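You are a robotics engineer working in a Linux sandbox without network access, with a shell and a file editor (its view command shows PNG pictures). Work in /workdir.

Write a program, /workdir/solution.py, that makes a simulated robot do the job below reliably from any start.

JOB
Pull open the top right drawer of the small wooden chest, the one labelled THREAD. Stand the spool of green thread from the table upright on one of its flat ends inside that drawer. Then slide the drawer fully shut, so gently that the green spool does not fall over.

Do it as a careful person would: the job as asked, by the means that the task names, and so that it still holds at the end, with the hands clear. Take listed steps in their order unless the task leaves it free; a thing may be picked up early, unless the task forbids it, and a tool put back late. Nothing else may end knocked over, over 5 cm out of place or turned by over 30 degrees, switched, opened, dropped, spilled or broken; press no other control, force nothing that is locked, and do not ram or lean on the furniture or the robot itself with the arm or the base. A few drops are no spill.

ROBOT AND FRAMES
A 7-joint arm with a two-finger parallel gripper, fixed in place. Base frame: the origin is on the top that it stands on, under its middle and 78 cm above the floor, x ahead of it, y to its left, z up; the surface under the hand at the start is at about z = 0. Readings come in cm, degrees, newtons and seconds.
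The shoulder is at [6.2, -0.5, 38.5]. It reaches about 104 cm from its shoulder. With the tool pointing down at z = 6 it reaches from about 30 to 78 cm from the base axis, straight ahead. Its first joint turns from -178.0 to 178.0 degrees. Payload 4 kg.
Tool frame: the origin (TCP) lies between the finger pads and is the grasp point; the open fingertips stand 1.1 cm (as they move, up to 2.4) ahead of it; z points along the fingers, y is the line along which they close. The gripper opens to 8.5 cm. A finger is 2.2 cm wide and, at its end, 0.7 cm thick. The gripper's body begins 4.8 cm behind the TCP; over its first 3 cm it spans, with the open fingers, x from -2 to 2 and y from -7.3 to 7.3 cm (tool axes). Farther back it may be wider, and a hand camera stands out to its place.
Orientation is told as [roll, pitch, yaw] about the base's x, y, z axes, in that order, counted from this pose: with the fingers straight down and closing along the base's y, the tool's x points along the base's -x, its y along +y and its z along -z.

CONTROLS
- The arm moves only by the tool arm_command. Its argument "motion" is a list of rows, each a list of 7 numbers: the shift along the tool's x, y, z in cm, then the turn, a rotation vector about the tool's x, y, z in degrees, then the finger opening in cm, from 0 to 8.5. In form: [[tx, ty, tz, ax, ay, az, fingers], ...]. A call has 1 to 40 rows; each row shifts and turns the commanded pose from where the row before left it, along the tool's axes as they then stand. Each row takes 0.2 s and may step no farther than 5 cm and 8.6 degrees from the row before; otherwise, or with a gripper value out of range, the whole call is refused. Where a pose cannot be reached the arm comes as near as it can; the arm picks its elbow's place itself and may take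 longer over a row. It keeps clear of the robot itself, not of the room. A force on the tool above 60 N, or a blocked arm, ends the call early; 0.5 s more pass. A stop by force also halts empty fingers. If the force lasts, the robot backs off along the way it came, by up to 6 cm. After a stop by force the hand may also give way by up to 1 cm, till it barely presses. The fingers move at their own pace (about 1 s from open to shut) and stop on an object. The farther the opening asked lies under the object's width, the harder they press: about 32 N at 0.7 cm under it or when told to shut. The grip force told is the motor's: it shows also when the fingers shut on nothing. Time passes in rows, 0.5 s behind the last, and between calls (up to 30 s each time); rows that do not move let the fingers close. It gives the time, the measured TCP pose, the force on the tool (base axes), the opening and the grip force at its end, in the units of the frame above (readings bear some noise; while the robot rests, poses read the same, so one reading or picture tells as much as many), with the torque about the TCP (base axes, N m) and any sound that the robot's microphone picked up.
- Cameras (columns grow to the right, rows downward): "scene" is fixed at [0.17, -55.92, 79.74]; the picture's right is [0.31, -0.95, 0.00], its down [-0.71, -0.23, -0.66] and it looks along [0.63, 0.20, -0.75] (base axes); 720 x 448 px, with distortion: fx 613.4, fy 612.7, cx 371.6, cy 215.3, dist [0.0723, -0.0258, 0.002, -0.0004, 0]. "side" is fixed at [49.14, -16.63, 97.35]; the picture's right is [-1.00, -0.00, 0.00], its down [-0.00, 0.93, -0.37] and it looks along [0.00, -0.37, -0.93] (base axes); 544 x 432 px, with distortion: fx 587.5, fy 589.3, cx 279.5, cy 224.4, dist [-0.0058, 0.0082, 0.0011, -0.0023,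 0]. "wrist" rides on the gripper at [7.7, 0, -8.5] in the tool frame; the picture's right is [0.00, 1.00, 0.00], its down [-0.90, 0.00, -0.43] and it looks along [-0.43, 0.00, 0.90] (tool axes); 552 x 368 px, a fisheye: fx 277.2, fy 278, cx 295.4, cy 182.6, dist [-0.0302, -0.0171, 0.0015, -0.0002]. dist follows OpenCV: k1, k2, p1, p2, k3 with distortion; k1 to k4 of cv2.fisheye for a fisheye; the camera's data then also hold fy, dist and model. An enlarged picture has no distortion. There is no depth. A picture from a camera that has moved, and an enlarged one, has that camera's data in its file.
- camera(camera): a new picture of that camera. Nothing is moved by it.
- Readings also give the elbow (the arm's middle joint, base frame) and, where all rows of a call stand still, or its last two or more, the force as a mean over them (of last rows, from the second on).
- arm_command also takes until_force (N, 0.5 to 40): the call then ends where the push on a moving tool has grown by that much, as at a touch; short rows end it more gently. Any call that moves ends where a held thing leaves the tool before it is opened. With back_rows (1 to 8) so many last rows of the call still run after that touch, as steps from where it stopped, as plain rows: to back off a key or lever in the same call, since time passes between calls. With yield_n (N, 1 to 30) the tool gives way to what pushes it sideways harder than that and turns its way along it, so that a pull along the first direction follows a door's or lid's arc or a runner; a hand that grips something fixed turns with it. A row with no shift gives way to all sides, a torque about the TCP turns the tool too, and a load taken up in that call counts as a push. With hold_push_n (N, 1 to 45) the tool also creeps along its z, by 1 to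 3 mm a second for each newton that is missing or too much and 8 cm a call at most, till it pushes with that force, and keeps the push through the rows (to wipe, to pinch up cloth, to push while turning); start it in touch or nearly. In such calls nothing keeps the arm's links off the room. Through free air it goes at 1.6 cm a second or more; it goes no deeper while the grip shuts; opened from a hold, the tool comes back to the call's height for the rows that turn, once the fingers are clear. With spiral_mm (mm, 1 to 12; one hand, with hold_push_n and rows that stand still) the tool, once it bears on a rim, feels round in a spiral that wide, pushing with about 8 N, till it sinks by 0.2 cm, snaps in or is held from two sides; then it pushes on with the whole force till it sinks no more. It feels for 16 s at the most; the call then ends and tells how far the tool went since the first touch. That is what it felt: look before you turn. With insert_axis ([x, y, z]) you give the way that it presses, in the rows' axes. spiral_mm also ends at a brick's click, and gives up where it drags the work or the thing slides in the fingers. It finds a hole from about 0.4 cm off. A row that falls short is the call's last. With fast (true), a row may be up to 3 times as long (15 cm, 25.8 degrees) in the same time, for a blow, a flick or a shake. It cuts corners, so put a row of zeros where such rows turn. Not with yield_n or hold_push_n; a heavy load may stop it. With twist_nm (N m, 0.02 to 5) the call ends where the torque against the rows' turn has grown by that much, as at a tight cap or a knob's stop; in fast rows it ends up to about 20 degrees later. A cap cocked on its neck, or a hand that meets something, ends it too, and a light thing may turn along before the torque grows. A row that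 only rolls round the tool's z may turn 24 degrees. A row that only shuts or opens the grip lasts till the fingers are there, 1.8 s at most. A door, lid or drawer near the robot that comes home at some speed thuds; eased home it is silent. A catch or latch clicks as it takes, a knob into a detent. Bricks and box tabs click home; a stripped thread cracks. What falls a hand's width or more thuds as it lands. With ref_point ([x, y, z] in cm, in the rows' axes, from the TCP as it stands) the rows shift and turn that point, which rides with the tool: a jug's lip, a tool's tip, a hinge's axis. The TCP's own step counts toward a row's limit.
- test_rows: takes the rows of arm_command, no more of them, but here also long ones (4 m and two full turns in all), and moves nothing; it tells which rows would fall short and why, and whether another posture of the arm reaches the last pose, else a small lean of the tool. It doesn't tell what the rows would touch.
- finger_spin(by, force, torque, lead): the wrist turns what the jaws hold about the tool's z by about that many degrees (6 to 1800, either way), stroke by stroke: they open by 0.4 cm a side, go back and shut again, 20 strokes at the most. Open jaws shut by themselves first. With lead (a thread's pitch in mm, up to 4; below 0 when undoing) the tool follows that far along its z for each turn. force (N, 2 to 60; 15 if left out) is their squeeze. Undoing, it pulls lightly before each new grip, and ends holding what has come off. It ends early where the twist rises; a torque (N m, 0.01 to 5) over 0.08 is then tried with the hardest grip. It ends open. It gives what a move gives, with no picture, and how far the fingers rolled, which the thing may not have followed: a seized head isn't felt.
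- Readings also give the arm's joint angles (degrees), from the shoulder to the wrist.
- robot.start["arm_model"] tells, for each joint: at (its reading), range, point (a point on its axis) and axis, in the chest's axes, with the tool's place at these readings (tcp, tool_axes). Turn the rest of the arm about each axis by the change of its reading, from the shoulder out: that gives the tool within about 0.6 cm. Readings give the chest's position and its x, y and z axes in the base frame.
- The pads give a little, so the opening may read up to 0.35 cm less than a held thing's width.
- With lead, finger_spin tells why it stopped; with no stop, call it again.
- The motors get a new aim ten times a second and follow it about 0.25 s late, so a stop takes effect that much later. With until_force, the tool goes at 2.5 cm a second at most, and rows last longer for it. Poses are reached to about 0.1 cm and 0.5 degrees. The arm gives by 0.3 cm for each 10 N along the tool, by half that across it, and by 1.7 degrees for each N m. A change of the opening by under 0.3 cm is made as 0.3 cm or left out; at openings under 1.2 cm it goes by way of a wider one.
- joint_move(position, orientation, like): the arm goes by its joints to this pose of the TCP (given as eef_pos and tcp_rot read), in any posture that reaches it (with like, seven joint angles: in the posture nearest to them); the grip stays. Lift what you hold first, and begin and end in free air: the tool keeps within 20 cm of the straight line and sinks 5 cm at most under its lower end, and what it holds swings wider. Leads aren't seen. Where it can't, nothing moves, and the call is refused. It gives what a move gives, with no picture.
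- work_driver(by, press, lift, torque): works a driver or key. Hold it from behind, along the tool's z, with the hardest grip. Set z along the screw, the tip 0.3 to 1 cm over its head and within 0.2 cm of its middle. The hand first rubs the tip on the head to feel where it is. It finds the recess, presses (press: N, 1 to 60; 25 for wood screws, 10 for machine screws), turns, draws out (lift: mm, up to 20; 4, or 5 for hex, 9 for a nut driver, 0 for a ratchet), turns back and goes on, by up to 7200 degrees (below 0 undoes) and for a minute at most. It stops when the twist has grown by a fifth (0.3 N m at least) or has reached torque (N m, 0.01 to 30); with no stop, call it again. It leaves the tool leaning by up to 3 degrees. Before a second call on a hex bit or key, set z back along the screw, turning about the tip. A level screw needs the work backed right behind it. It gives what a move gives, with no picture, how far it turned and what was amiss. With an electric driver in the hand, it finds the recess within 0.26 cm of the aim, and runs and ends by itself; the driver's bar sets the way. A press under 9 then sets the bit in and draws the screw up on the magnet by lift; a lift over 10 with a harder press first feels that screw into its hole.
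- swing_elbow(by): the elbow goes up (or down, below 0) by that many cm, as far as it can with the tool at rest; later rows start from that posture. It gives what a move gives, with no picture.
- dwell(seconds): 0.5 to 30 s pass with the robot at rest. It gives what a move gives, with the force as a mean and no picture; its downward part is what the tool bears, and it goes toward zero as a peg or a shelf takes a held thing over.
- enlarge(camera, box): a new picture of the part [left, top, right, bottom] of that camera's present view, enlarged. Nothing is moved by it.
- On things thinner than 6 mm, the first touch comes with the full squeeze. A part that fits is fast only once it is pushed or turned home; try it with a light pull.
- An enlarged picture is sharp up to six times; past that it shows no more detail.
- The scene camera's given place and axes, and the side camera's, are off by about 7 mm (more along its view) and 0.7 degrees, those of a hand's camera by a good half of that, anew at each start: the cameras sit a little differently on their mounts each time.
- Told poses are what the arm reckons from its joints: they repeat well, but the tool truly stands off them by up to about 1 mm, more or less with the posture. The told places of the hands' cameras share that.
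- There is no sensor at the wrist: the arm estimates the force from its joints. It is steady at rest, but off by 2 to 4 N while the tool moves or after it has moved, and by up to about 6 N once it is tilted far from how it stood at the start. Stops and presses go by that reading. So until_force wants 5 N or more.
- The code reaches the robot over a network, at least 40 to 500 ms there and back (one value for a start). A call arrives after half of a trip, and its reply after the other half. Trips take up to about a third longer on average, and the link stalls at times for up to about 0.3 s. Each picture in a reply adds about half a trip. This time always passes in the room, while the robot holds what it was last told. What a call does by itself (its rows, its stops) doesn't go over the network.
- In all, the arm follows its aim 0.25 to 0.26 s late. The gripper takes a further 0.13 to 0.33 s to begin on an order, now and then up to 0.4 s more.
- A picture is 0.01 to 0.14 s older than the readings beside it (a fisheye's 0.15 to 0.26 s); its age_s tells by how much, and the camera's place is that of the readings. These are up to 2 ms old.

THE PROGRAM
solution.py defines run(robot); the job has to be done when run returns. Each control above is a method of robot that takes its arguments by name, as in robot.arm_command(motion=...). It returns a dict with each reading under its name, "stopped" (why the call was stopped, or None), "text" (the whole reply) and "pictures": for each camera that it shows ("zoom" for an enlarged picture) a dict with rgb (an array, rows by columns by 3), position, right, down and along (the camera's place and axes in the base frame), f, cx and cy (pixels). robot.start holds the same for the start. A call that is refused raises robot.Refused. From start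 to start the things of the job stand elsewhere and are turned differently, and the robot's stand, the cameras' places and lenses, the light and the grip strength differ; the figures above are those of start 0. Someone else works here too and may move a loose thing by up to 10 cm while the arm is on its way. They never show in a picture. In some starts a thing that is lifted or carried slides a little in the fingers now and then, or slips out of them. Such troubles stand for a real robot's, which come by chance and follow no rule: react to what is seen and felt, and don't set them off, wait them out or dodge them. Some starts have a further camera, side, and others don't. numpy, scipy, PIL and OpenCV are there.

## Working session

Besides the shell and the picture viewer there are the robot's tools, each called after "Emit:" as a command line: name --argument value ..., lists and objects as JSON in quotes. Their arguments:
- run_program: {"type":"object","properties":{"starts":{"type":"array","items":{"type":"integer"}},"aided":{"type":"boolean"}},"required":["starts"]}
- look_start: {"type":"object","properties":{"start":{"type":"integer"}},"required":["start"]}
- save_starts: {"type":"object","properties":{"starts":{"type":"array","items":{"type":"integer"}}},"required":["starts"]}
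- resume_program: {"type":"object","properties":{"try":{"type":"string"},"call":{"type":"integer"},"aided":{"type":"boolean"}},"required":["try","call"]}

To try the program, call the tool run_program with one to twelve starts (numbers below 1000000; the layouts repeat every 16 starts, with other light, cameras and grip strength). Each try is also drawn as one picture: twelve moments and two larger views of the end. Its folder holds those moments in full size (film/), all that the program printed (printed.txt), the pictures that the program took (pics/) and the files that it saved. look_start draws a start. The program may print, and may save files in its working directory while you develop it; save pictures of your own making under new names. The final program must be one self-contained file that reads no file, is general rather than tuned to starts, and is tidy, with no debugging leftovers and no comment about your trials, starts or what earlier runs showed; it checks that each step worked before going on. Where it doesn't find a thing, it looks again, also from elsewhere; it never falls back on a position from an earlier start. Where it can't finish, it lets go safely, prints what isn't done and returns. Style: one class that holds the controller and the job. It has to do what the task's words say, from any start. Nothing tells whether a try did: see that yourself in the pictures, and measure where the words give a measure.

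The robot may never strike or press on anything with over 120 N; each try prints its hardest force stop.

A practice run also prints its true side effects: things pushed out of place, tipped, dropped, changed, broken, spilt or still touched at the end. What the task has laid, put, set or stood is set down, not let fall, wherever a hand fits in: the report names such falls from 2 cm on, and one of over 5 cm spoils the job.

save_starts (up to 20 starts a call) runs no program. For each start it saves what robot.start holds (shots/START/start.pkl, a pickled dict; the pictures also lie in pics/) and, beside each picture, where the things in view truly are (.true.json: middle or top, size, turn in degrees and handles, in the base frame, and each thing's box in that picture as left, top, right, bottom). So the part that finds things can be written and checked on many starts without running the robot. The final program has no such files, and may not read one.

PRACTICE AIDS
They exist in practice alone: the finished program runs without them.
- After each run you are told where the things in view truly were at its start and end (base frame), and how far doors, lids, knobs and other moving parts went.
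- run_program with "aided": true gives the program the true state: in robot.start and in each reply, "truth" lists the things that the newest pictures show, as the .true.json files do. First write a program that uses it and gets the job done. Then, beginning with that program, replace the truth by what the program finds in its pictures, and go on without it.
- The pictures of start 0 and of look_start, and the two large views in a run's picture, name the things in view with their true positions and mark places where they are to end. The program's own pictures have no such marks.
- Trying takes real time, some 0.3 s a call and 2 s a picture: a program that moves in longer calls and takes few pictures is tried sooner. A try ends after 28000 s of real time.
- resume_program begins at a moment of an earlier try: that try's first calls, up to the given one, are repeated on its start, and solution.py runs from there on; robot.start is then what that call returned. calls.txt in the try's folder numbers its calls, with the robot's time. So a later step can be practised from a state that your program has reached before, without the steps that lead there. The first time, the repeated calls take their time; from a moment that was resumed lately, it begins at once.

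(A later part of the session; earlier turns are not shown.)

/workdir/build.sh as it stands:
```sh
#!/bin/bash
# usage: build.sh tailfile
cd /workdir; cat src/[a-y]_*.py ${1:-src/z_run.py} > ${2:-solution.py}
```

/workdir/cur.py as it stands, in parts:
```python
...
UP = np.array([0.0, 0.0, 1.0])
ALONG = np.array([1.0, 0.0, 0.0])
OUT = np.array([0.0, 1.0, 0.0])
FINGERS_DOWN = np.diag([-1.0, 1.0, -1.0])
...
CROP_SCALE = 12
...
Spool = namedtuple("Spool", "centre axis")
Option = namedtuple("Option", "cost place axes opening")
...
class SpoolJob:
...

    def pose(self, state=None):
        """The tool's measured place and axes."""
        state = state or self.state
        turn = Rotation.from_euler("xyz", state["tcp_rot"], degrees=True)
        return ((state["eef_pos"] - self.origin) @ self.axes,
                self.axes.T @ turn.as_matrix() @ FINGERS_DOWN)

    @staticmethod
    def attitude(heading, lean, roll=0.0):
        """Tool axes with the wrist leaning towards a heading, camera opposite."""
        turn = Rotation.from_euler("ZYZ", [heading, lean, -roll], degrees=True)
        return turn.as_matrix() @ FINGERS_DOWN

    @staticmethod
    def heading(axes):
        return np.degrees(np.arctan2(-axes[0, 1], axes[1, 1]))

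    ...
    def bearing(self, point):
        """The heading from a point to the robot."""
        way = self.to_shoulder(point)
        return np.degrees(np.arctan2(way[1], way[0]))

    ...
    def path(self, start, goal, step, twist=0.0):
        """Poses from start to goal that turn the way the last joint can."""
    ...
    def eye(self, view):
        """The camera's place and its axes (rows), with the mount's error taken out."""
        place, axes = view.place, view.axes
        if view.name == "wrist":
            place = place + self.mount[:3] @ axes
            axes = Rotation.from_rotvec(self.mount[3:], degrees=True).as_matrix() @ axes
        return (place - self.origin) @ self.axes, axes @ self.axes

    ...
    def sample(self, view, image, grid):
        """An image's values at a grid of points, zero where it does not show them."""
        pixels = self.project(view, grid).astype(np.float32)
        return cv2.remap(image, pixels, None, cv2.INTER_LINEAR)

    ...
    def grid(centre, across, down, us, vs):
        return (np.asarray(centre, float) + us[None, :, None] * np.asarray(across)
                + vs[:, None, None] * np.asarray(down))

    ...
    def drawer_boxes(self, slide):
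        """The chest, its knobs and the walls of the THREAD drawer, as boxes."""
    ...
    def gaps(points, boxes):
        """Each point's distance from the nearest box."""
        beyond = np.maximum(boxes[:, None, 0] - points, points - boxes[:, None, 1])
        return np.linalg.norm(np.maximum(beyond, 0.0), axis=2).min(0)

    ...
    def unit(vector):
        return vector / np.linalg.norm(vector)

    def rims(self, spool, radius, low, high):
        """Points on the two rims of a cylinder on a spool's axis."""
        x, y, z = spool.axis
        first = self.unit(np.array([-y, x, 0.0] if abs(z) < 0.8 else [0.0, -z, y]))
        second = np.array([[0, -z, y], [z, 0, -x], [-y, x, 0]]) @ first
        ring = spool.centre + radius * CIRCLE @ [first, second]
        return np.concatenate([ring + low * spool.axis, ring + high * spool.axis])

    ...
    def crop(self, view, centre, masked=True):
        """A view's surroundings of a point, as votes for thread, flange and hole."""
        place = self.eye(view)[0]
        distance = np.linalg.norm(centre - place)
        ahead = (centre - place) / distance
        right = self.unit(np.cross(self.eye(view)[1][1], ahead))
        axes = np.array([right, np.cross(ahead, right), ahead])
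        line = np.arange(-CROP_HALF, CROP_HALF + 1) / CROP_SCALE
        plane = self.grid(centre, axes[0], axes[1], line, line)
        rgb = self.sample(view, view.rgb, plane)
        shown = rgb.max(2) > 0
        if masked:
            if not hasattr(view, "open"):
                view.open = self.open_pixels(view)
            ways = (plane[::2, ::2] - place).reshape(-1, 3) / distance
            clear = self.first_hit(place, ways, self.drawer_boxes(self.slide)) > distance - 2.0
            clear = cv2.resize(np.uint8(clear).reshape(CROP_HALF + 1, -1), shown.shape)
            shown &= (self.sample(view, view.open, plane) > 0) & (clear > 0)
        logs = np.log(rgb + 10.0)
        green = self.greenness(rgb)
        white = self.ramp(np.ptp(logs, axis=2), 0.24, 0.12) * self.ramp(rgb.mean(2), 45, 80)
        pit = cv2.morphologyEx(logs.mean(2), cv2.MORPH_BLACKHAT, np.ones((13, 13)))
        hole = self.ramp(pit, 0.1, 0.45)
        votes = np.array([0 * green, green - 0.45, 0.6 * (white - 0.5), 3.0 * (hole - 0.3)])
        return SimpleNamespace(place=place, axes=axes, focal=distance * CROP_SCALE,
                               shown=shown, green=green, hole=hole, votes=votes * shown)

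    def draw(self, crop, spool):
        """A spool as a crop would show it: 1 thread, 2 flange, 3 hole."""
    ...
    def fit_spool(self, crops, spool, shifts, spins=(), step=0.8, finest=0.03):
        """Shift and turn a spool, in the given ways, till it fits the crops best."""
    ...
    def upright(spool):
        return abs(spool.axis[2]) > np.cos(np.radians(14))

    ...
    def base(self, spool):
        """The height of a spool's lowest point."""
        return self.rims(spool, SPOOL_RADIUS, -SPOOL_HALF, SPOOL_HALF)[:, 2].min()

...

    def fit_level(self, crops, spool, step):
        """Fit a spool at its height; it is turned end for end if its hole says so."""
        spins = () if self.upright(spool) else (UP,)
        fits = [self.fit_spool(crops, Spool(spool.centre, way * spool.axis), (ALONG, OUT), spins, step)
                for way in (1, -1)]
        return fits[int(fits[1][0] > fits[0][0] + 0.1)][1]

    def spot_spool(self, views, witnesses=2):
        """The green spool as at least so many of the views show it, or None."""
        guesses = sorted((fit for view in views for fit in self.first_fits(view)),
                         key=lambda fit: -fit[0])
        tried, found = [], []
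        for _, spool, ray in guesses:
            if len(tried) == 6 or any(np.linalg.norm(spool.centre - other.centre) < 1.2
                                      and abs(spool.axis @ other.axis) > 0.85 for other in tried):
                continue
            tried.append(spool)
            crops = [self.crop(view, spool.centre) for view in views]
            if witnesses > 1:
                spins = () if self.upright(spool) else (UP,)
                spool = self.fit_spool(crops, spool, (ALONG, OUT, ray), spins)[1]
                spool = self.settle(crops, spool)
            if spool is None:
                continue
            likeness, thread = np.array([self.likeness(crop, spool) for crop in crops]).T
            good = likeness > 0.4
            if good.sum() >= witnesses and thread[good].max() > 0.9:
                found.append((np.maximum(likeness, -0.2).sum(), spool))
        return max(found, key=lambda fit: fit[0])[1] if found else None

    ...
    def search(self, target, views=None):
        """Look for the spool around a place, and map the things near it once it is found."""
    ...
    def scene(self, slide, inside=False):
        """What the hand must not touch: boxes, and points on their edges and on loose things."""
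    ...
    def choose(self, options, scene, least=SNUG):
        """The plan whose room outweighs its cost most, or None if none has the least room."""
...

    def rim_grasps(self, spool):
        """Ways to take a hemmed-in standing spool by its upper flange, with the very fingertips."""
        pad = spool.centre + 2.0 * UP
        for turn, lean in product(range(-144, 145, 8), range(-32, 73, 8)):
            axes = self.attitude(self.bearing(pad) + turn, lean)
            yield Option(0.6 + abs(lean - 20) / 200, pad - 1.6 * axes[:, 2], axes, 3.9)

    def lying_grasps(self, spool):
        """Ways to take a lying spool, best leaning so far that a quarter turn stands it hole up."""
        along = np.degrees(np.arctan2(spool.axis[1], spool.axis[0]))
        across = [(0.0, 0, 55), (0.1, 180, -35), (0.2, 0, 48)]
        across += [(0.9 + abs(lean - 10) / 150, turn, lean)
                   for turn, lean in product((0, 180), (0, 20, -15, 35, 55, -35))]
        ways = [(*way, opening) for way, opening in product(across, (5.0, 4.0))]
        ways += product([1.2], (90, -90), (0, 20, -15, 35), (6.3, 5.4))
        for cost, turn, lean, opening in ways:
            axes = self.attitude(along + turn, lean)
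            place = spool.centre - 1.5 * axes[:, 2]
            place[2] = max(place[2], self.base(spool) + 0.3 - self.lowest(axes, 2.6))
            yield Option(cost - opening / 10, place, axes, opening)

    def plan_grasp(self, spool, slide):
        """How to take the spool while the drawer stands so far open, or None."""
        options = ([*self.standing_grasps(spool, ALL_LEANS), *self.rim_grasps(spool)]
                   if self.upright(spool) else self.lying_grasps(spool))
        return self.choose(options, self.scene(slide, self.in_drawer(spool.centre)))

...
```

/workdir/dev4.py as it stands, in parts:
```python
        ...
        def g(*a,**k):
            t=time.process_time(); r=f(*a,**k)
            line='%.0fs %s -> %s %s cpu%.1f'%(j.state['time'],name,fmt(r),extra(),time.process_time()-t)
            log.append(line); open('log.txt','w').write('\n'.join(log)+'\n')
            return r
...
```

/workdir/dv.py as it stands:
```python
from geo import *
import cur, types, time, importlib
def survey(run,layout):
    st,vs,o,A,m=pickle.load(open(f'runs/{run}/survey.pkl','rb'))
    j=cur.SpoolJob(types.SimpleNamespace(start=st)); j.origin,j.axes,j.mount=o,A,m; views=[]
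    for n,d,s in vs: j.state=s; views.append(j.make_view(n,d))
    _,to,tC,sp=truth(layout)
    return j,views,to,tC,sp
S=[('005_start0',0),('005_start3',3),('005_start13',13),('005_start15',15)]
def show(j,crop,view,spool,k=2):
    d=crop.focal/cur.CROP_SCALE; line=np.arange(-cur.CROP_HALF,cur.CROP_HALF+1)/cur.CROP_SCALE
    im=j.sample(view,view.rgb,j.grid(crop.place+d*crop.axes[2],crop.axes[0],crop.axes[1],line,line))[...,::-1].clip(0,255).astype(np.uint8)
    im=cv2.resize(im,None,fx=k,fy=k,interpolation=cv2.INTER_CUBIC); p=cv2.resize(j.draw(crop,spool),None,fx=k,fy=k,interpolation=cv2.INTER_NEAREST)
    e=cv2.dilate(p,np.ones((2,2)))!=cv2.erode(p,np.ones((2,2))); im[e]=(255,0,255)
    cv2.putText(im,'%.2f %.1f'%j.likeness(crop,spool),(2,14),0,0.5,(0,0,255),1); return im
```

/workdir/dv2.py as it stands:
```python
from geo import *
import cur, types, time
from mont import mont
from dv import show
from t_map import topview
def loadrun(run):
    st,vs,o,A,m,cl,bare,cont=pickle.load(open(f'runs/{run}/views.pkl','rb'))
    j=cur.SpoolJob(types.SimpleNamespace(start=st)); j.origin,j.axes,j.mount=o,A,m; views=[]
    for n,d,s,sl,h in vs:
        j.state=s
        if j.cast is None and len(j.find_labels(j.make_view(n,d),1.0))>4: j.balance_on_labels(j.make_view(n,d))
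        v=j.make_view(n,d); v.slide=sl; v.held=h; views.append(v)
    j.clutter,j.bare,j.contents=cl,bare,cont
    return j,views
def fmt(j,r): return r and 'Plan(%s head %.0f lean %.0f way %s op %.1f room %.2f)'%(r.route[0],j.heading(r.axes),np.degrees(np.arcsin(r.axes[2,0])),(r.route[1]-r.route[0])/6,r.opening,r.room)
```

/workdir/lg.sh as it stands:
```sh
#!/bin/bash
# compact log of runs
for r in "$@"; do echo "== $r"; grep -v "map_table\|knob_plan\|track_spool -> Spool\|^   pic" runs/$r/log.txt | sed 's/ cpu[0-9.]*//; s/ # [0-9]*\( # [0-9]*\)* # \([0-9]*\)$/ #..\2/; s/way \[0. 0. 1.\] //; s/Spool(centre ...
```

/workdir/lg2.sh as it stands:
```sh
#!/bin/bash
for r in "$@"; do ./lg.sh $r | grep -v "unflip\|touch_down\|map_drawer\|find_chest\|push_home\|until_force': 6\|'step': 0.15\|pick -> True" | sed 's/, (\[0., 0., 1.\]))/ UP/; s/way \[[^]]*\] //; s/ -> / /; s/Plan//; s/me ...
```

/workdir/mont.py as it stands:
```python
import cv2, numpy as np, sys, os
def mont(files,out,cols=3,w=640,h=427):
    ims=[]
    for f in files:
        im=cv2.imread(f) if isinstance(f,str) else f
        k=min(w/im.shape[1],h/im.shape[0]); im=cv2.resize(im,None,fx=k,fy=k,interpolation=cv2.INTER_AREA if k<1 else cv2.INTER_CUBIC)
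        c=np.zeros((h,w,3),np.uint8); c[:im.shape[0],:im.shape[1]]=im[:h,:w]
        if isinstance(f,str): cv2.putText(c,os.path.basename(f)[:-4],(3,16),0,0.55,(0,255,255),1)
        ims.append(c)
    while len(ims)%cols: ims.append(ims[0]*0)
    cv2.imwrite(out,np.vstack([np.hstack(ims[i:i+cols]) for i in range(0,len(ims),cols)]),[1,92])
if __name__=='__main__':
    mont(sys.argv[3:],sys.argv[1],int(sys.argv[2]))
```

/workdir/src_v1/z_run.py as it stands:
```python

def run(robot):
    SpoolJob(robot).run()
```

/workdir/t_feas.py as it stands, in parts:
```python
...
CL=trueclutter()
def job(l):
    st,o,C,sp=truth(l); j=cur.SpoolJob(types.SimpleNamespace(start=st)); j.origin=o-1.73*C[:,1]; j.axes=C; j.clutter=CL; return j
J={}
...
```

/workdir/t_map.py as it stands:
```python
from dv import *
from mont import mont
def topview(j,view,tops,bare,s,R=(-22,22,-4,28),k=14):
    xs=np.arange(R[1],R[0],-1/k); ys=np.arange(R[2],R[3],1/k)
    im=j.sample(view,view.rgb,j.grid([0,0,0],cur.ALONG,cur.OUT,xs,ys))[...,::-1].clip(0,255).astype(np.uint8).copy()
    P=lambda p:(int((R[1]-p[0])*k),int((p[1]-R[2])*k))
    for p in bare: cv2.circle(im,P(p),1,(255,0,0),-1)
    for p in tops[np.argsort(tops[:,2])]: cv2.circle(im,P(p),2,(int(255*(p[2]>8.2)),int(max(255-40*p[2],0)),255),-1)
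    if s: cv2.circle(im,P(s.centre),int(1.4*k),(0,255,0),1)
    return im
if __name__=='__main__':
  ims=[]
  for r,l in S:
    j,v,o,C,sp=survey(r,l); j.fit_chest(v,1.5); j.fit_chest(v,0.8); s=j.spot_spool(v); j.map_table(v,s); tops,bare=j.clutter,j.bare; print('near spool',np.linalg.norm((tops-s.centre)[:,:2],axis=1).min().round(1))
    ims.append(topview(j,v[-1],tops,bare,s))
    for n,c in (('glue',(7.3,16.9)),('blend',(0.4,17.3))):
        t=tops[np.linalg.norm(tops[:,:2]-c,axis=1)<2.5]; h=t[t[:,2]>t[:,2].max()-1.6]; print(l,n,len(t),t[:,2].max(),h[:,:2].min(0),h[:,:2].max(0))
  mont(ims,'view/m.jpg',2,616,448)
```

View /workdir/view/a.png

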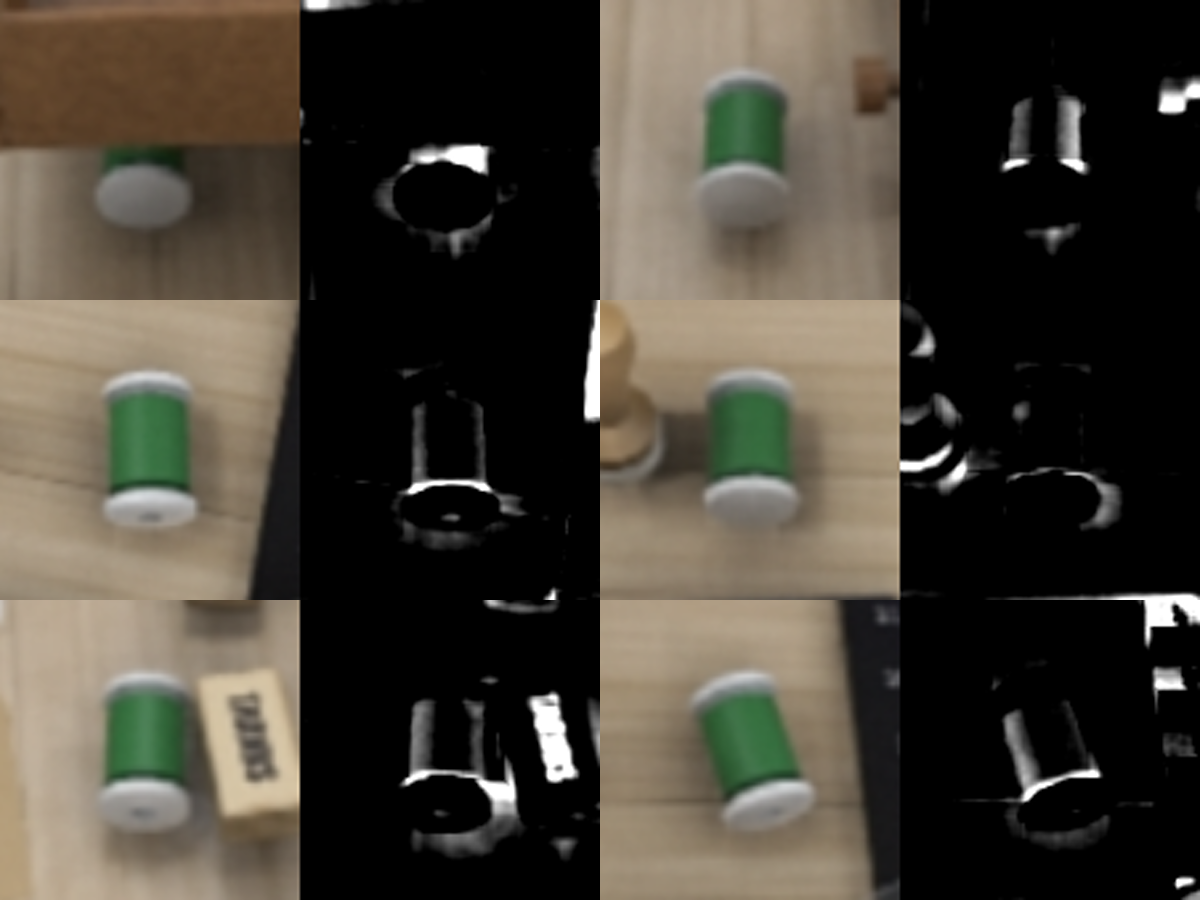

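```bash
cd /workdir; cat > t8.py <<'E'
from dv2 import *
import re,glob,os
np.set_printoptions(precision=2,suppress=True,linewidth=200)
def pit(j,view,c):
    place=j.eye(view)[0]; d=np.linalg.norm(c-place); a=(c-place)/d; r=j.unit(np.cross(j.eye(view)[1][1],a))
    line=np.arange(-56,57)/12
    rgb=j.sample(view,view.rgb,j.grid(c,r,np.cross(a,r),line,line))
    return cv2.morphologyEx(np.log(rgb+10).mean(2), cv2.MORPH_BLACKHAT, np.ones((13, 13)))
for run in sorted(glob.glob('runs/01[12]_*')):
    run=os.path.basename(run)
    j,v=loadrun(run); txt=open(f'runs/{run}/log.txt').read(); last=0; print(run); k=0
    for line in txt.split('\n'):
        m=re.search(r'spot_spool -> Spool\(centre=\(\[(.*?)\]\), axis=\(\[(.*?)\]\)',line)
        if m and k<7:
            k+=1
            c,a=[np.array([float(x) for x in g.split(',')]) for g in m.groups()]
            out=[]
            for i in range(max(0,last-5),last+1):
                view=v[i]
                if view.name!='wrist' or view.held: continue
                j.slide=view.slide
                cr=j.crop(view,c); f=-cr.axes[2]@a
                mid=(j.draw(cr,cur.Spool(c,np.sign(f)*a))==3)&cr.shown
                if mid.any(): out.append('%+.2f:%.2f'%(f,pit(j,view,c)[mid].max()))
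            print('  ',c,a,' '.join(out))
        n=re.findall(r'# (\d+)',line)
        if n: last=int(n[-1])
E
python3 t8.py
```

```text
011_start33
   [-10.15  15.42   2.15] [0. 0. 1.] +0.84:1.06 +0.84:1.06 +0.79:0.80 +0.85:1.12 +0.93:1.56 +0.90:1.61
   [-4.57 15.57  2.15] [0. 0. 1.] +0.86:1.23 +0.83:0.96 +0.87:1.14 +0.95:1.79 +0.95:1.85 +0.94:1.96
   [-4.53 15.55  2.15] [0. 0. 1.] +0.87:1.13 +0.82:0.94 +0.87:1.13 +0.95:1.92 +0.95:1.99 +0.94:2.00
   [-4.54 15.58  2.15] [0. 0. 1.] +0.87:1.22 +0.83:0.89 +0.87:1.22 +0.95:1.91 +0.95:1.94
   [-4.56 15.56  2.15] [0. 0. 1.] +0.99:2.08 +0.87:1.18 +0.83:0.81 +0.87:1.44 +0.95:1.82 +0.95:2.10
   [-4.56 15.56  2.15] [0. 0. 1.] +0.99:1.97 +0.86:1.34 +0.83:1.13 +0.87:1.36 +0.95:1.81 +0.95:2.10
   [-4.55 15.6   2.15] [0. 0. 1.] +0.98:2.10 +0.87:1.15 +0.83:1.01 +0.87:1.27 +0.95:2.01 +0.95:1.83
011_start42
   [-6.93  9.54  2.15] [0. 0. 1.] +0.80:0.93 +0.79:0.95 +0.74:0.83 +0.79:0.85 +0.88:1.09 +0.90:1.63
   [-10.45   2.95   1.4 ] [ 0.97 -0.23  0.  ] +0.15:0.00 +0.25:0.16
   [-10.52   2.96   1.4 ] [ 0.97 -0.24  0.  ] -0.94:0.03 +0.25:0.02
   [-10.17  15.72   2.15] [0. 0. 1.] +0.84:0.01 +0.78:0.01 +0.85:0.00 +0.93:0.00 +0.90:0.00
   [-9.25  7.22  2.15] [0. 0. 1.] +0.74:0.00 +0.70:0.00 +0.75:0.01 +0.84:0.00 +0.85:0.01 +0.95:0.00
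   [-9.8  16.3   2.15] [0. 0. 1.] +0.85:0.01 +0.79:0.01 +0.86:0.01 +0.94:0.00 +0.90:0.00 +0.90:0.01
   [-0.01  5.02  9.85] [0. 0. 1.] +0.63:0.02 +0.59:0.01 +0.62:0.01 +0.74:0.01 +0.81:0.01 +0.99:0.01
011_start43
   [-9.13 11.74  2.15] [0. 0. 1.] +0.81:1.44 +0.80:0.88 +0.75:0.95 +0.80:1.30 +0.92:1.99 +0.89:2.02
   [-0.06  3.96  9.85] [0. 0. 1.] +0.61:0.86 +0.58:0.73 +0.61:0.85 +0.71:1.11 +0.80:1.43 +0.99:2.28
   [-0.05  4.86  9.85] [0. 0. 1.] +0.63:0.82 +0.59:0.72 +0.62:0.79 +0.72:0.89 +0.81:1.84 +1.00:2.12
011_start45
   [ 4.31 12.42  2.15] [0. 0. 1.] +0.89:1.28 +0.83:1.12 +0.81:1.61 +0.82:1.18 +0.88:1.04 +0.97:1.90
   [-9.04 15.7   2.15] [0. 0. 1.] +0.85:1.16 +0.80:0.90 +0.86:1.20 +0.94:1.53 +0.92:1.88
   [0.1  4.02 9.85] [0. 0. 1.] +0.63:0.59 +0.59:0.52 +0.62:0.62 +0.74:1.14 +0.81:1.24 +0.99:2.02
012_start33
   [-10.17  15.37   2.15] [0. 0. 1.] +0.84:1.14 +0.84:0.98 +0.79:0.85 +0.85:1.04 +0.93:1.70 +0.90:1.43
   [-7.19  6.2   2.15] [0. 0. 1.] +0.74:0.75 +0.70:0.17 +0.75:0.88 +0.84:0.96
   [-1.03  5.41  1.4 ] [ 1.   -0.04  0.  ] 
   [-1.04  5.46  1.4 ] [ 0.99 -0.15  0.  ] -0.64:0.00
   [-1.1   5.47  1.4 ] [ 1.   -0.02  0.  ] 
   [-1.04  5.46  1.4 ] [ 1.   -0.02  0.  ] -0.64:0.01
   [-8.41 17.    1.4 ] [ 0.21 -0.98  0.  ] -0.38:0.14 -0.38:0.59 -0.40:0.60 -0.23:0.13
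012_start35
   [-4.71  7.79  2.15] [0. 0. 1.] +0.80:1.10 +0.77:0.99 +0.73:0.62 +0.77:0.93 +0.87:1.44 +0.89:1.75
   [-8.52 16.8   2.15] [0. 0. 1.] +0.86:1.48 +0.81:0.87 +0.87:1.35 +0.96:2.08 +0.92:1.80
   [1.45 5.81 9.85] [0. 0. 1.] +0.64:0.82 +0.60:0.69 +0.63:0.68 +0.74:1.01 +0.83:1.25 +0.99:1.81
   [0.2  3.76 9.85] [0. 0. 1.] +0.61:0.73 +0.57:0.58 +0.60:0.65 +0.73:0.96 +0.79:1.04 +0.99:2.00
012_start38
   [-5.43  8.93  2.15] [0. 0. 1.] +0.82:0.75 +0.78:0.78 +0.74:0.65 +0.78:0.93 +0.89:1.24 +0.90:1.44
   [-9.13 15.67  2.15] [0. 0. 1.] +0.84:0.98 +0.80:0.90 +0.85:1.09 +0.95:2.01 +0.91:1.49
   [-7.39  1.18  1.4 ] [0.86 0.5  0.  ] +0.23:0.22
   [-7.7   0.95  1.4 ] [-0.83 -0.56  0.  ] -0.52:0.00 -0.61:0.01 -0.49:0.00 -0.27:0.00 -0.53:0.00
   [-7.66  1.08  1.4 ] [-0.81 -0.59  0.  ] -0.54:0.00 -0.62:0.00 -0.51:0.00 -0.29:0.00 -0.54:0.00 +0.56:1.11
   [-7.67  1.02  1.4 ] [-0.81 -0.58  0.  ] +0.55:1.06 -0.54:0.00 -0.61:0.00 -0.51:0.00 -0.28:0.01 -0.54:0.00
   [-7.66  1.07  1.4 ] [-0.81 -0.58  0.  ] -0.53:0.00 -0.61:0.00 -0.51:0.00 -0.28:0.01 -0.54:0.00 +0.56:0.60
```

```bash
cd /workdir; cat t_feas.py; nproc; python3 - <<'E'
import re
p='src/f_spool.py'; s=open(p).read()
s=s.replace("""        return SimpleNamespace(place=place, axes=axes, focal=distance * CROP_SCALE,
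                               shown=shown, green=green, hole=hole, votes=votes * shown)
""","""        return SimpleNamespace(place=place, axes=axes, focal=distance * CROP_SCALE, shown=shown,
                               green=green, pit=pit, hole=hole, votes=votes * shown)
""")
old=s[s.index("    def fit_level("):s.index("    def spot_spool(")]
new='''    def fit_level(self, crops, spool, step):
        """Fit a spool at its height; it is turned end for end if its hole says so."""
        spins = () if self.upright(spool) else (UP,)
        plain, turned = (self.fit_spool(crops, Spool(spool.centre, axis), (ALONG, OUT), spins, step)
                         for axis in (spool.axis, -spool.axis))
        centre, axis = (turned if turned[0] > plain[0] + 0.1 else plain)[1]
        evidence = 0.0
        for crop in crops:
            facing = -crop.axes[2] @ axis
            middle = crop.shown & (self.draw(crop, Spool(centre, np.sign(facing) * axis)) == 3)
            if abs(facing) > 0.35 and middle.any():
                evidence += facing * (min(crop.pit[middle].max(), 0.16) - 0.08)
        return Spool(centre, axis if evidence >= 0 else -axis)

'''
s=s.replace(old,new); open(p,'w').write(s)
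E
./build.sh empty.py cur.py
```

```text
import os; os.environ['OMP_NUM_THREADS']='1'; os.environ['OPENBLAS_NUM_THREADS']='1'
from dv2 import *
import sys, multiprocessing as mp
CYL=[(0.35,17.36,1.6,6.8),(7.3,16.93,1.25,9.7),(-16.2,-10.64,4.0,9.8)]
BOX=[(7.3,26.93,4.9,3.4,2.0),(-4.2,26.93,4.9,3.4,2.0),(18.3,28.4,2.5,1.4,2.6),(22.3,17.3,6.5,1.2,1.8)]
def trueclutter(pad=0.2):
    g=np.stack(np.meshgrid(np.arange(-30,32,.4),np.arange(-16,32,.4)),-1).reshape(-1,2); out=[]
    for x,y,r,h in CYL: p=g[np.hypot(*(g-[x,y]).T)<r+pad]; out.append(np.c_[p,np.full(len(p),h)])
    for x,y,a,b,h in BOX: p=g[(np.abs(g-[x,y])<[a,b]).all(1)]; out.append(np.c_[p,np.full(len(p),h)])
    return np.concatenate(out)
CL=trueclutter()
def job(l):
    st,o,C,sp=truth(l); j=cur.SpoolJob(types.SimpleNamespace(start=st)); j.origin=o-1.73*C[:,1]; j.axes=C; j.clutter=CL; return j
J={}
def one(a):
    l,x,y=a; j=J.get(l) or J.setdefault(l,job(l))
    s=cur.Spool(np.array([x,y,2.15]),cur.UP)
    gap=min(np.hypot(*(CL[:,:2]-[x,y]).T).min()+.2,j.gaps(np.array([[x,y,3.]]),j.drawer_boxes(0))[0])-1.4
    if gap<0.8: return '   #'
    p=j.plan_grasp(s,0)
    return '   X' if p is None else '%s%.1f'%('*' if p.opening<4 else ' ',p.room)
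if __name__=='__main__':
    xs=np.arange(20.5,-13,-2); ys=np.arange(-7.4,24,2)
    for l in map(int,sys.argv[1:]):
        with mp.Pool() as P: r=P.map(one,[(l,x,y) for y in ys for x in xs],4)
        print('L%-3d'%l,''.join('%4d'%round(x+.01*np.sign(x)) for x in xs))
        for y,row in zip(ys,np.array(r).reshape(len(ys),-1)): print('%4.0f'%y,''.join(row).replace('   #','    ').replace(' 2.0','   .'))
2
```

```bash
cd /workdir; cat > t_ly.py <<'E'
from t_feas import *
def one(a):
    l,x,y,t=a; j=J.get(l) or J.setdefault(l,job(l))
    s=cur.Spool(np.array([x,y,1.4]),np.array([np.cos(t),np.sin(t),0]))
    pts=j.rims(s,1.4,-2.15,2.15); pts=np.r_[pts,j.rims(s,1.25,-.7,.7)]
    gap=min(np.linalg.norm(CL[:,None,:2]-pts[None,:,:2],axis=2).min()-.1,j.gaps(pts,j.drawer_boxes(0)).min())
    if gap<0.25: return None
    t0=time.time(); p=j.plan_grasp(s,0)
    return (l,round(x,1),round(y,1),round(np.degrees(t)),round(gap,1),p and ('ends' if abs(p.axes[:,1]@s.axis)>.7 else 'across'),p and round(p.room,1),time.time()-t0)
if __name__=='__main__':
    rs=np.random.RandomState(1)
    cs=[(rs.randint(16),rs.uniform(-14,10),rs.uniform(-1,21),rs.uniform(0,2*np.pi)) for _ in range(260)]
    with mp.Pool() as P: r=[a for a in P.map(one,cs,4) if a]
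    print(len(r),'none',sum(a[5] is None for a in r),'ends',sum(a[5]=='ends' for a in r),'cpu',np.mean([a[7] for a in r]),max(a[7] for a in r))
    for a in r:
        if a[5] is None: print(tuple(float(x) for x in a[:5]))
E
time python3 t_ly.py
```

```text
171 none 40 ends 33 cpu 0.1466388730277792 0.4894247055053711
(5.0, 2.4, 3.5, 316.0, 1.0)
(6.0, 9.0, 10.7, 249.0, 2.4)
(6.0, 7.8, 5.5, 104.0, 2.7)
(7.0, -1.0, 8.9, 321.0, 4.2)
(14.0, -4.5, 2.6, 334.0, 0.8)
(15.0, 4.5, 2.4, 208.0, 0.5)
(5.0, 9.9, 2.8, 49.0, 0.6)
(8.0, 9.2, 5.1, 84.0, 1.7)
(13.0, 5.5, 5.4, 258.0, 3.1)
(1.0, 9.2, 11.5, 73.0, 1.8)
(12.0, 8.0, 9.2, 48.0, 3.9)
(7.0, 8.8, 11.2, 330.0, 2.0)
(1.0, -7.9, 0.8, 57.0, 0.6)
(5.0, 6.1, 2.1, 195.0, 0.6)
(9.0, -7.8, 1.4, 69.0, 0.7)
(8.0, 9.3, 5.7, 113.0, 2.0)
(5.0, 9.2, 3.5, 357.0, 0.6)
(8.0, 9.8, 3.5, 89.0, 1.0)
(7.0, 3.6, 12.3, 245.0, 2.1)
(5.0, 9.7, 7.5, 301.0, 3.5)
(15.0, -7.7, 21.0, 207.0, 0.3)
(8.0, 9.6, 4.9, 192.0, 1.8)
(5.0, 2.8, 4.3, 207.0, 0.5)
(7.0, -4.0, 3.3, 60.0, 1.1)
(2.0, 4.5, 3.6, 211.0, 1.6)
(6.0, 6.9, 2.1, 7.0, 0.8)
(5.0, 5.5, 4.5, 152.0, 2.6)
(7.0, 3.1, 11.2, 110.0, 2.8)
(0.0, 4.0, 13.0, 215.0, 1.3)
(12.0, 7.7, 7.1, 191.0, 4.4)
(2.0, 7.4, 12.2, 282.0, 1.0)
(9.0, 2.8, 12.1, 99.0, 1.6)
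(4.0, 5.5, 19.2, 32.0, 0.4)
(3.0, 6.4, 4.5, 252.0, 2.5)
(3.0, 6.7, 8.7, 92.0, 4.6)
(12.0, 7.5, 9.8, 308.0, 3.1)
(2.0, 9.4, 6.0, 354.0, 2.3)
(7.0, 2.1, 12.9, 45.0, 1.3)
(0.0, 8.1, 13.3, 23.0, 1.0)
(9.0, -12.4, -0.8, 350.0, 3.5)
real	0m13.948s
user	0m21.550s
sys	0m5.516s
```

```bash
cd /workdir; python3 - <<'E'
p='src/g_plan.py'; s=open(p).read()
old=s[s.index("    def lying_grasps("):s.index("    def plan_grasp(")]
new='''    def lying_grasps(self, spool):
        """Ways to take a lying spool, best leaning so far that a quarter turn stands it hole up."""
        along = np.degrees(np.arctan2(spool.axis[1], spool.axis[0]))
        leans = range(-41, 64, 8)
        for turn, lean, tip, opening in [*product((0, 180), leans, (0, 15, -15), (5.0, 3.9)),
                                         *product((90, -90), leans, [0], (6.3, 5.4))]:
            tipping = Rotation.from_rotvec(tip * spool.axis, degrees=True).as_matrix()
            axes = tipping @ self.attitude(along + turn, lean)
            place = spool.centre - 1.5 * axes[:, 2]
            lowest = place[2] + min(self.lowest(axes, width) for width in (2.6, opening))
            place += max(self.base(spool) + 0.3 - lowest, 0.0) * tipping[:, 2]
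            if (turn == 0 and lean > 45) or (turn == 180 and lean < -30):
                cost = min(abs(lean - 55), abs(lean + 33)) / 50
            else:
                cost = (1.3 if turn % 180 else 0.9) + abs(lean - 10) / 150
            yield Option(cost + abs(tip) / 50 - opening / 10, place, axes, opening)

'''
s=s.replace(old,new); open(p,'w').write(s)
E
./build.sh empty.py cur.py; time python3 t_ly.py
```

```text
171 none 17 ends 23 cpu 0.5064431463765819 1.857487678527832
(5.0, 2.4, 3.5, 316.0, 1.0)
(15.0, 4.5, 2.4, 208.0, 0.5)
(5.0, 9.9, 2.8, 49.0, 0.6)
(8.0, 9.2, 5.1, 84.0, 1.7)
(7.0, 8.8, 11.2, 330.0, 2.0)
(5.0, 9.2, 3.5, 357.0, 0.6)
(8.0, 9.8, 3.5, 89.0, 1.0)
(15.0, -7.7, 21.0, 207.0, 0.3)
(8.0, 9.6, 4.9, 192.0, 1.8)
(5.0, 2.8, 4.3, 207.0, 0.5)
(2.0, 4.5, 3.6, 211.0, 1.6)
(5.0, 5.5, 4.5, 152.0, 2.6)
(0.0, 4.0, 13.0, 215.0, 1.3)
(4.0, 5.5, 19.2, 32.0, 0.4)
(3.0, 6.4, 4.5, 252.0, 2.5)
(7.0, 2.1, 12.9, 45.0, 1.3)
(0.0, 8.1, 13.3, 23.0, 1.0)
real	0m44.971s
user	1m12.018s
sys	0m16.355s
```

```bash
cd /workdir; ./lg2.sh 010_start28 | head -12; cat > t9.py <<'E'
from t_feas import *
from itertools import product
from scipy.spatial.transform import Rotation
np.set_printoptions(precision=2,suppress=True,linewidth=200)
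jr,v=loadrun('010_start28')
j=job(12)
for pos in ((-9.5,-5.4),(-9.2,-3.5),(-10.3,-4)):
  s=cur.Spool(np.array([*pos,2.15]),cur.UP)
  for tips in ((0,),(10,-10),(20,-20),(30,-30)):
    pad=s.centre+2*cur.UP; opts=[]
    for turn,lean,tip in product(range(-144,145,8),range(-32,73,8),tips):
        h=j.bearing(pad)+turn
        axes=Rotation.from_rotvec(tip*j.attitude(h,0)[:,0],degrees=True).as_matrix()@j.attitude(h,lean)
        opts.append(cur.Option(0.6,pad-1.6*axes[:,2],axes,3.9+abs(tip)/30))
    t=time.time(); p=j.choose(opts,j.scene(0),0.1); print(pos,tips,fmt(j,p),p and p.axes[:,1],'%.1f'%(time.time()-t))
E
python3 t9.py
```

```text
== 010_start28
(-9.5, -5.4) (0,) Plan([-10.54  -4.29   4.64] head 133 lean 72 way [0. 0. 1.] op 3.9 room 0.15) [-0.73 -0.68  0.  ] 1.8
(-9.5, -5.4) (10, -10) Plan([-9.99 -5.24  5.66] head 13 lean -16 way [0. 0. 1.] op 4.2 room 0.31) [-0.22  0.96 -0.17] 3.9
(-9.5, -5.4) (20, -20) Plan([-10.05  -4.99   5.6 ] head 13 lean -15 way [0. 0. 1.] op 4.6 room 0.61) [-0.21  0.92 -0.34] 4.3
(-9.5, -5.4) (30, -30) Plan([-10.34  -4.89   5.42] head -163 lean 21 way [0. 0. 1.] op 4.9 room 0.36) [ 0.25 -0.83  0.5 ] 4.2
(-9.2, -3.5) (0,) Plan([-9.64 -3.49  5.69] head -2 lean -16 way [0. 0. 1.] op 3.9 room 0.23) [ 0.03  1.   -0.  ] 2.0
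(-9.2, -3.5) (10, -10) Plan([-9.89 -3.36  5.59] head -170 lean 24 way [0. 0. 1.] op 4.2 room 0.70) [ 0.17 -0.97  0.17] 5.0
(-9.2, -3.5) (20, -20) Plan([-9.9  -3.07  5.52] head 6 lean -22 way [0. 0. 1.] op 4.6 room 1.04) [-0.1   0.93 -0.34] 5.2
(-9.2, -3.5) (30, -30) Plan([-10.11  -2.92   5.33] head 6 lean -27 way [0. 0. 1.] op 4.9 room 1.08) [-0.09  0.86 -0.5 ] 4.4
(-10.3, -4) (0,) Plan([-11.34  -2.89   4.64] head 133 lean 72 way [0. 0. 1.] op 3.9 room 0.96) [-0.73 -0.68  0.  ] 2.4
(-10.3, -4) (10, -10) Plan([-10.79  -3.84   5.66] head 13 lean -16 way [0. 0. 1.] op 4.2 room 0.61) [-0.22  0.96 -0.17] 4.3
(-10.3, -4) (20, -20) Plan([-10.85  -3.59   5.6 ] head 13 lean -15 way [0. 0. 1.] op 4.6 room 1.09) [-0.21  0.91 -0.34] 4.5
(-10.3, -4) (30, -30) Plan([-11.09  -3.6    5.48] head -147 lean 14 way [0. 0. 1.] op 4.9 room 1.06) [ 0.47 -0.72  0.5 ] 4.2grep: runs/010_start28/log.txt: No such file or directory
```

```bash
cd /workdir; python3 - <<'E'
p='src/g_plan.py'; s=open(p).read()
old=s[s.index("    def rim_grasps("):s.index("    def lying_grasps(")]
new='''    def rim_grasps(self, spool):
        """Ways to take a hemmed-in standing spool by its top, with the very fingertips.

        If nothing else fits, the hand also tips sideways; the spool then tips with it.
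        """
        pad = spool.centre + 2.0 * UP
        for turn, lean, tip in product(range(-144, 145, 8), range(-32, 73, 8), (0, 18, -18)):
            axes = self.attitude(self.bearing(pad) + turn, lean, tip=tip)
            cost, short, opening = (1.1, 1.2, 4.3) if tip else (0.6, 1.6, 3.9)
            yield Option(cost + abs(lean - 20) / 200, pad - short * axes[:, 2], axes, opening)

'''
s=s.replace(old,new)
s=s.replace('''            tipping = Rotation.from_rotvec(tip * spool.axis, degrees=True).as_matrix()
            axes = tipping @ self.attitude(along + turn, lean)
''','''            axes = self.attitude(along + turn, lean, tip=tip)
            raising = -self.attitude(along + turn, 0, tip=tip)[:, 2]
''').replace("* tipping[:, 2]","* raising")
open(p,'w').write(s)
p='src/b_motion.py'; s=open(p).read()
old=s[s.index("    def attitude("):s.index("    @staticmethod\n    def heading")]
new='''    def attitude(heading, lean, tip=0.0):
        """Tool axes with the wrist leaning towards a heading, camera opposite; tip is sideways."""
        turn = Rotation.from_euler("ZXY", [heading, tip, lean], degrees=True)
        return turn.as_matrix() @ FINGERS_DOWN

'''
s=s.replace(old,new); open(p,'w').write(s)
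E
grep -n "attitude(" src/*.py | cut -c1-150; ./build.sh empty.py cur.py; cat > t9.py <<'E'
from t_feas import *
np.set_printoptions(precision=2,suppress=True,linewidth=200)
for l in (12,1,5,9):
  j=job(l)
  for pos in ((-9.5,-5.4),(-9.2,-3.5),(-10.3,-4),(-9.5,-8)):
    s=cur.Spool(np.array([*pos,2.15]),cur.UP)
    t=time.time(); p=j.plan_grasp(s,0); print(l,pos,fmt(j,p),p and p.axes[:,1],'%.1f'%(time.time()-t))
E
python3 t9.py
```

```text
src/b_motion.py:11:    def attitude(heading, lean, tip=0.0):
src/b_motion.py:113:            via = (place, self.attitude(self.heading(axes), lean))
src/b_motion.py:121:        return pivot + 52.0 * self.attitude(bearing, 90)[:, 2] + 36.0 * UP
src/b_motion.py:126:        self.move(self.open_air(bearing), self.attitude(bearing, 30))
src/b_motion.py:147:            self.move(self.open_air(bearing + swing / 2), self.attitude(bearing + swing / 2, 10))
src/c_cam.py:87:            back = -self.attitude(heading + turn, 90 - elevation - rise)[:, 2]
src/c_cam.py:88:            axes = self.attitude(heading + turn, 102 - elevation - rise)
src/d_chest.py:150:                self.travel(np.array([52.0, 0.0, 38.0]), self.attitude(180, 35))
src/g_plan.py:65:            axes = self.attitude(self.bearing(pad) + turn, lean)
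src/g_plan.py:76:            axes = self.attitude(self.bearing(pad) + turn, lean, tip=tip)
src/g_plan.py:86:            axes = self.attitude(along + turn, lean, tip=tip)
src/g_plan.py:87:            raising = -self.attitude(along + turn, 0, tip=tip)[:, 2]
src/h_steps.py:10:            axes = self.attitude(90, lean)
12 (-9.5, -5.4) None None 7.2
12 (-9.2, -3.5) Plan([-9.72 -3.21  5.19] head 6 lean -23 way [0. 0. 1.] op 4.3 room 0.85) [-0.1   0.95 -0.31] 8.2
12 (-10.3, -4) Plan([-10.7   -3.73   5.25] head 13 lean -15 way [0. 0. 1.] op 4.3 room 0.94) [-0.22  0.93 -0.31] 8.6
12 (-9.5, -8) None None 6.4
1 (-9.5, -5.4) None None 8.6
1 (-9.2, -3.5) Plan([-9.7  -3.17  5.19] head 1 lean -23 way [0. 0. 1.] op 4.3 room 0.72) [-0.02  0.95 -0.31] 8.9
1 (-10.3, -4) Plan([-10.72  -3.75   5.25] head 16 lean -15 way [0. 0. 1.] op 4.3 room 0.93) [-0.27  0.91 -0.31] 9.8
1 (-9.5, -8) None None 7.3
5 (-9.5, -5.4) None None 7.5
5 (-9.2, -3.5) Plan([-9.7  -3.19  5.19] head 3 lean -23 way [0. 0. 1.] op 4.3 room 0.76) [-0.05  0.95 -0.31] 8.3
5 (-10.3, -4) Plan([-10.72  -3.76   5.25] head 18 lean -15 way [0. 0. 1.] op 4.3 room 0.92) [-0.29  0.9  -0.31] 8.9
5 (-9.5, -8) None None 7.1
9 (-9.5, -5.4) None None 9.2
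9 (-9.2, -3.5) Plan([-9.7  -3.17  5.19] head 1 lean -23 way [0. 0. 1.] op 4.3 room 0.72) [-0.02  0.95 -0.31] 8.9
9 (-10.3, -4) Plan([-10.72  -3.75   5.25] head 16 lean -15 way [0. 0. 1.] op 4.3 room 0.93) [-0.27  0.91 -0.31] 9.1
9 (-9.5, -8) None None 7.6
```

```bash
cd /workdir; sed -i 's/(0, 18, -18)/(0, 20, -20)/; s/(1.1, 1.2, 4.3) if tip/(1.1, 1.5, 4.4) if tip/' src/g_plan.py; sed -i 's/self.attitude(self.bearing(pad) + turn, lean, tip=tip)/self.attitude(self.bearing(pad) + turn, lean, tip)/; s/lean, tip=tip)/lean, tip)/; s/0, tip=tip)/0, tip)/' src/g_plan.py; ./build.sh empty.py cur.py; sed -i 's/for l in (12,1,5,9)/for l in (12,1)/' t9.py; python3 t9.py; ./build.sh dev2.py; ls runs/010_start28; cat runs/010_start28/printed.txt | head -20
```

```text
12 (-9.5, -5.4) Plan([-10.01  -5.01   5.5 ] head 13 lean -15 way [0. 0. 1.] op 4.4 room 0.53) [-0.21  0.92 -0.34] 7.1
12 (-9.2, -3.5) Plan([-9.86 -3.1   5.44] head 6 lean -22 way [0. 0. 1.] op 4.4 room 0.99) [-0.1   0.93 -0.34] 7.8
12 (-10.3, -4) Plan([-10.92  -3.81   5.5 ] head -147 lean 15 way [0. 0. 1.] op 4.4 room 0.97) [ 0.51 -0.79  0.34] 7.6
12 (-9.5, -8) None None 6.0
1 (-9.5, -5.4) Plan([-10.04  -5.04   5.5 ] head 16 lean -15 way [0. 0. 1.] op 4.4 room 0.52) [-0.27  0.9  -0.34] 8.5
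1 (-9.2, -3.5) Plan([-9.9  -3.19  5.44] head -167 lean 22 way [0. 0. 1.] op 4.4 room 0.65) [ 0.22 -0.91  0.34] 8.3
1 (-10.3, -4) Plan([-10.84  -3.64   5.5 ] head 16 lean -15 way [0. 0. 1.] op 4.4 room 1.10) [-0.27  0.9  -0.34] 7.2
1 (-9.5, -8) None None 5.4
calls.txt
film
film.png
pics
printed.txt
solution.py
views.pkl
wide from 10
Spool(centre=array([-9.87914368,  4.012127  ,  2.15      ]), axis=array([0., 0., 1.])) 15
20 [-133.   52.  -29.   84.   -9.   36.   74.]
```

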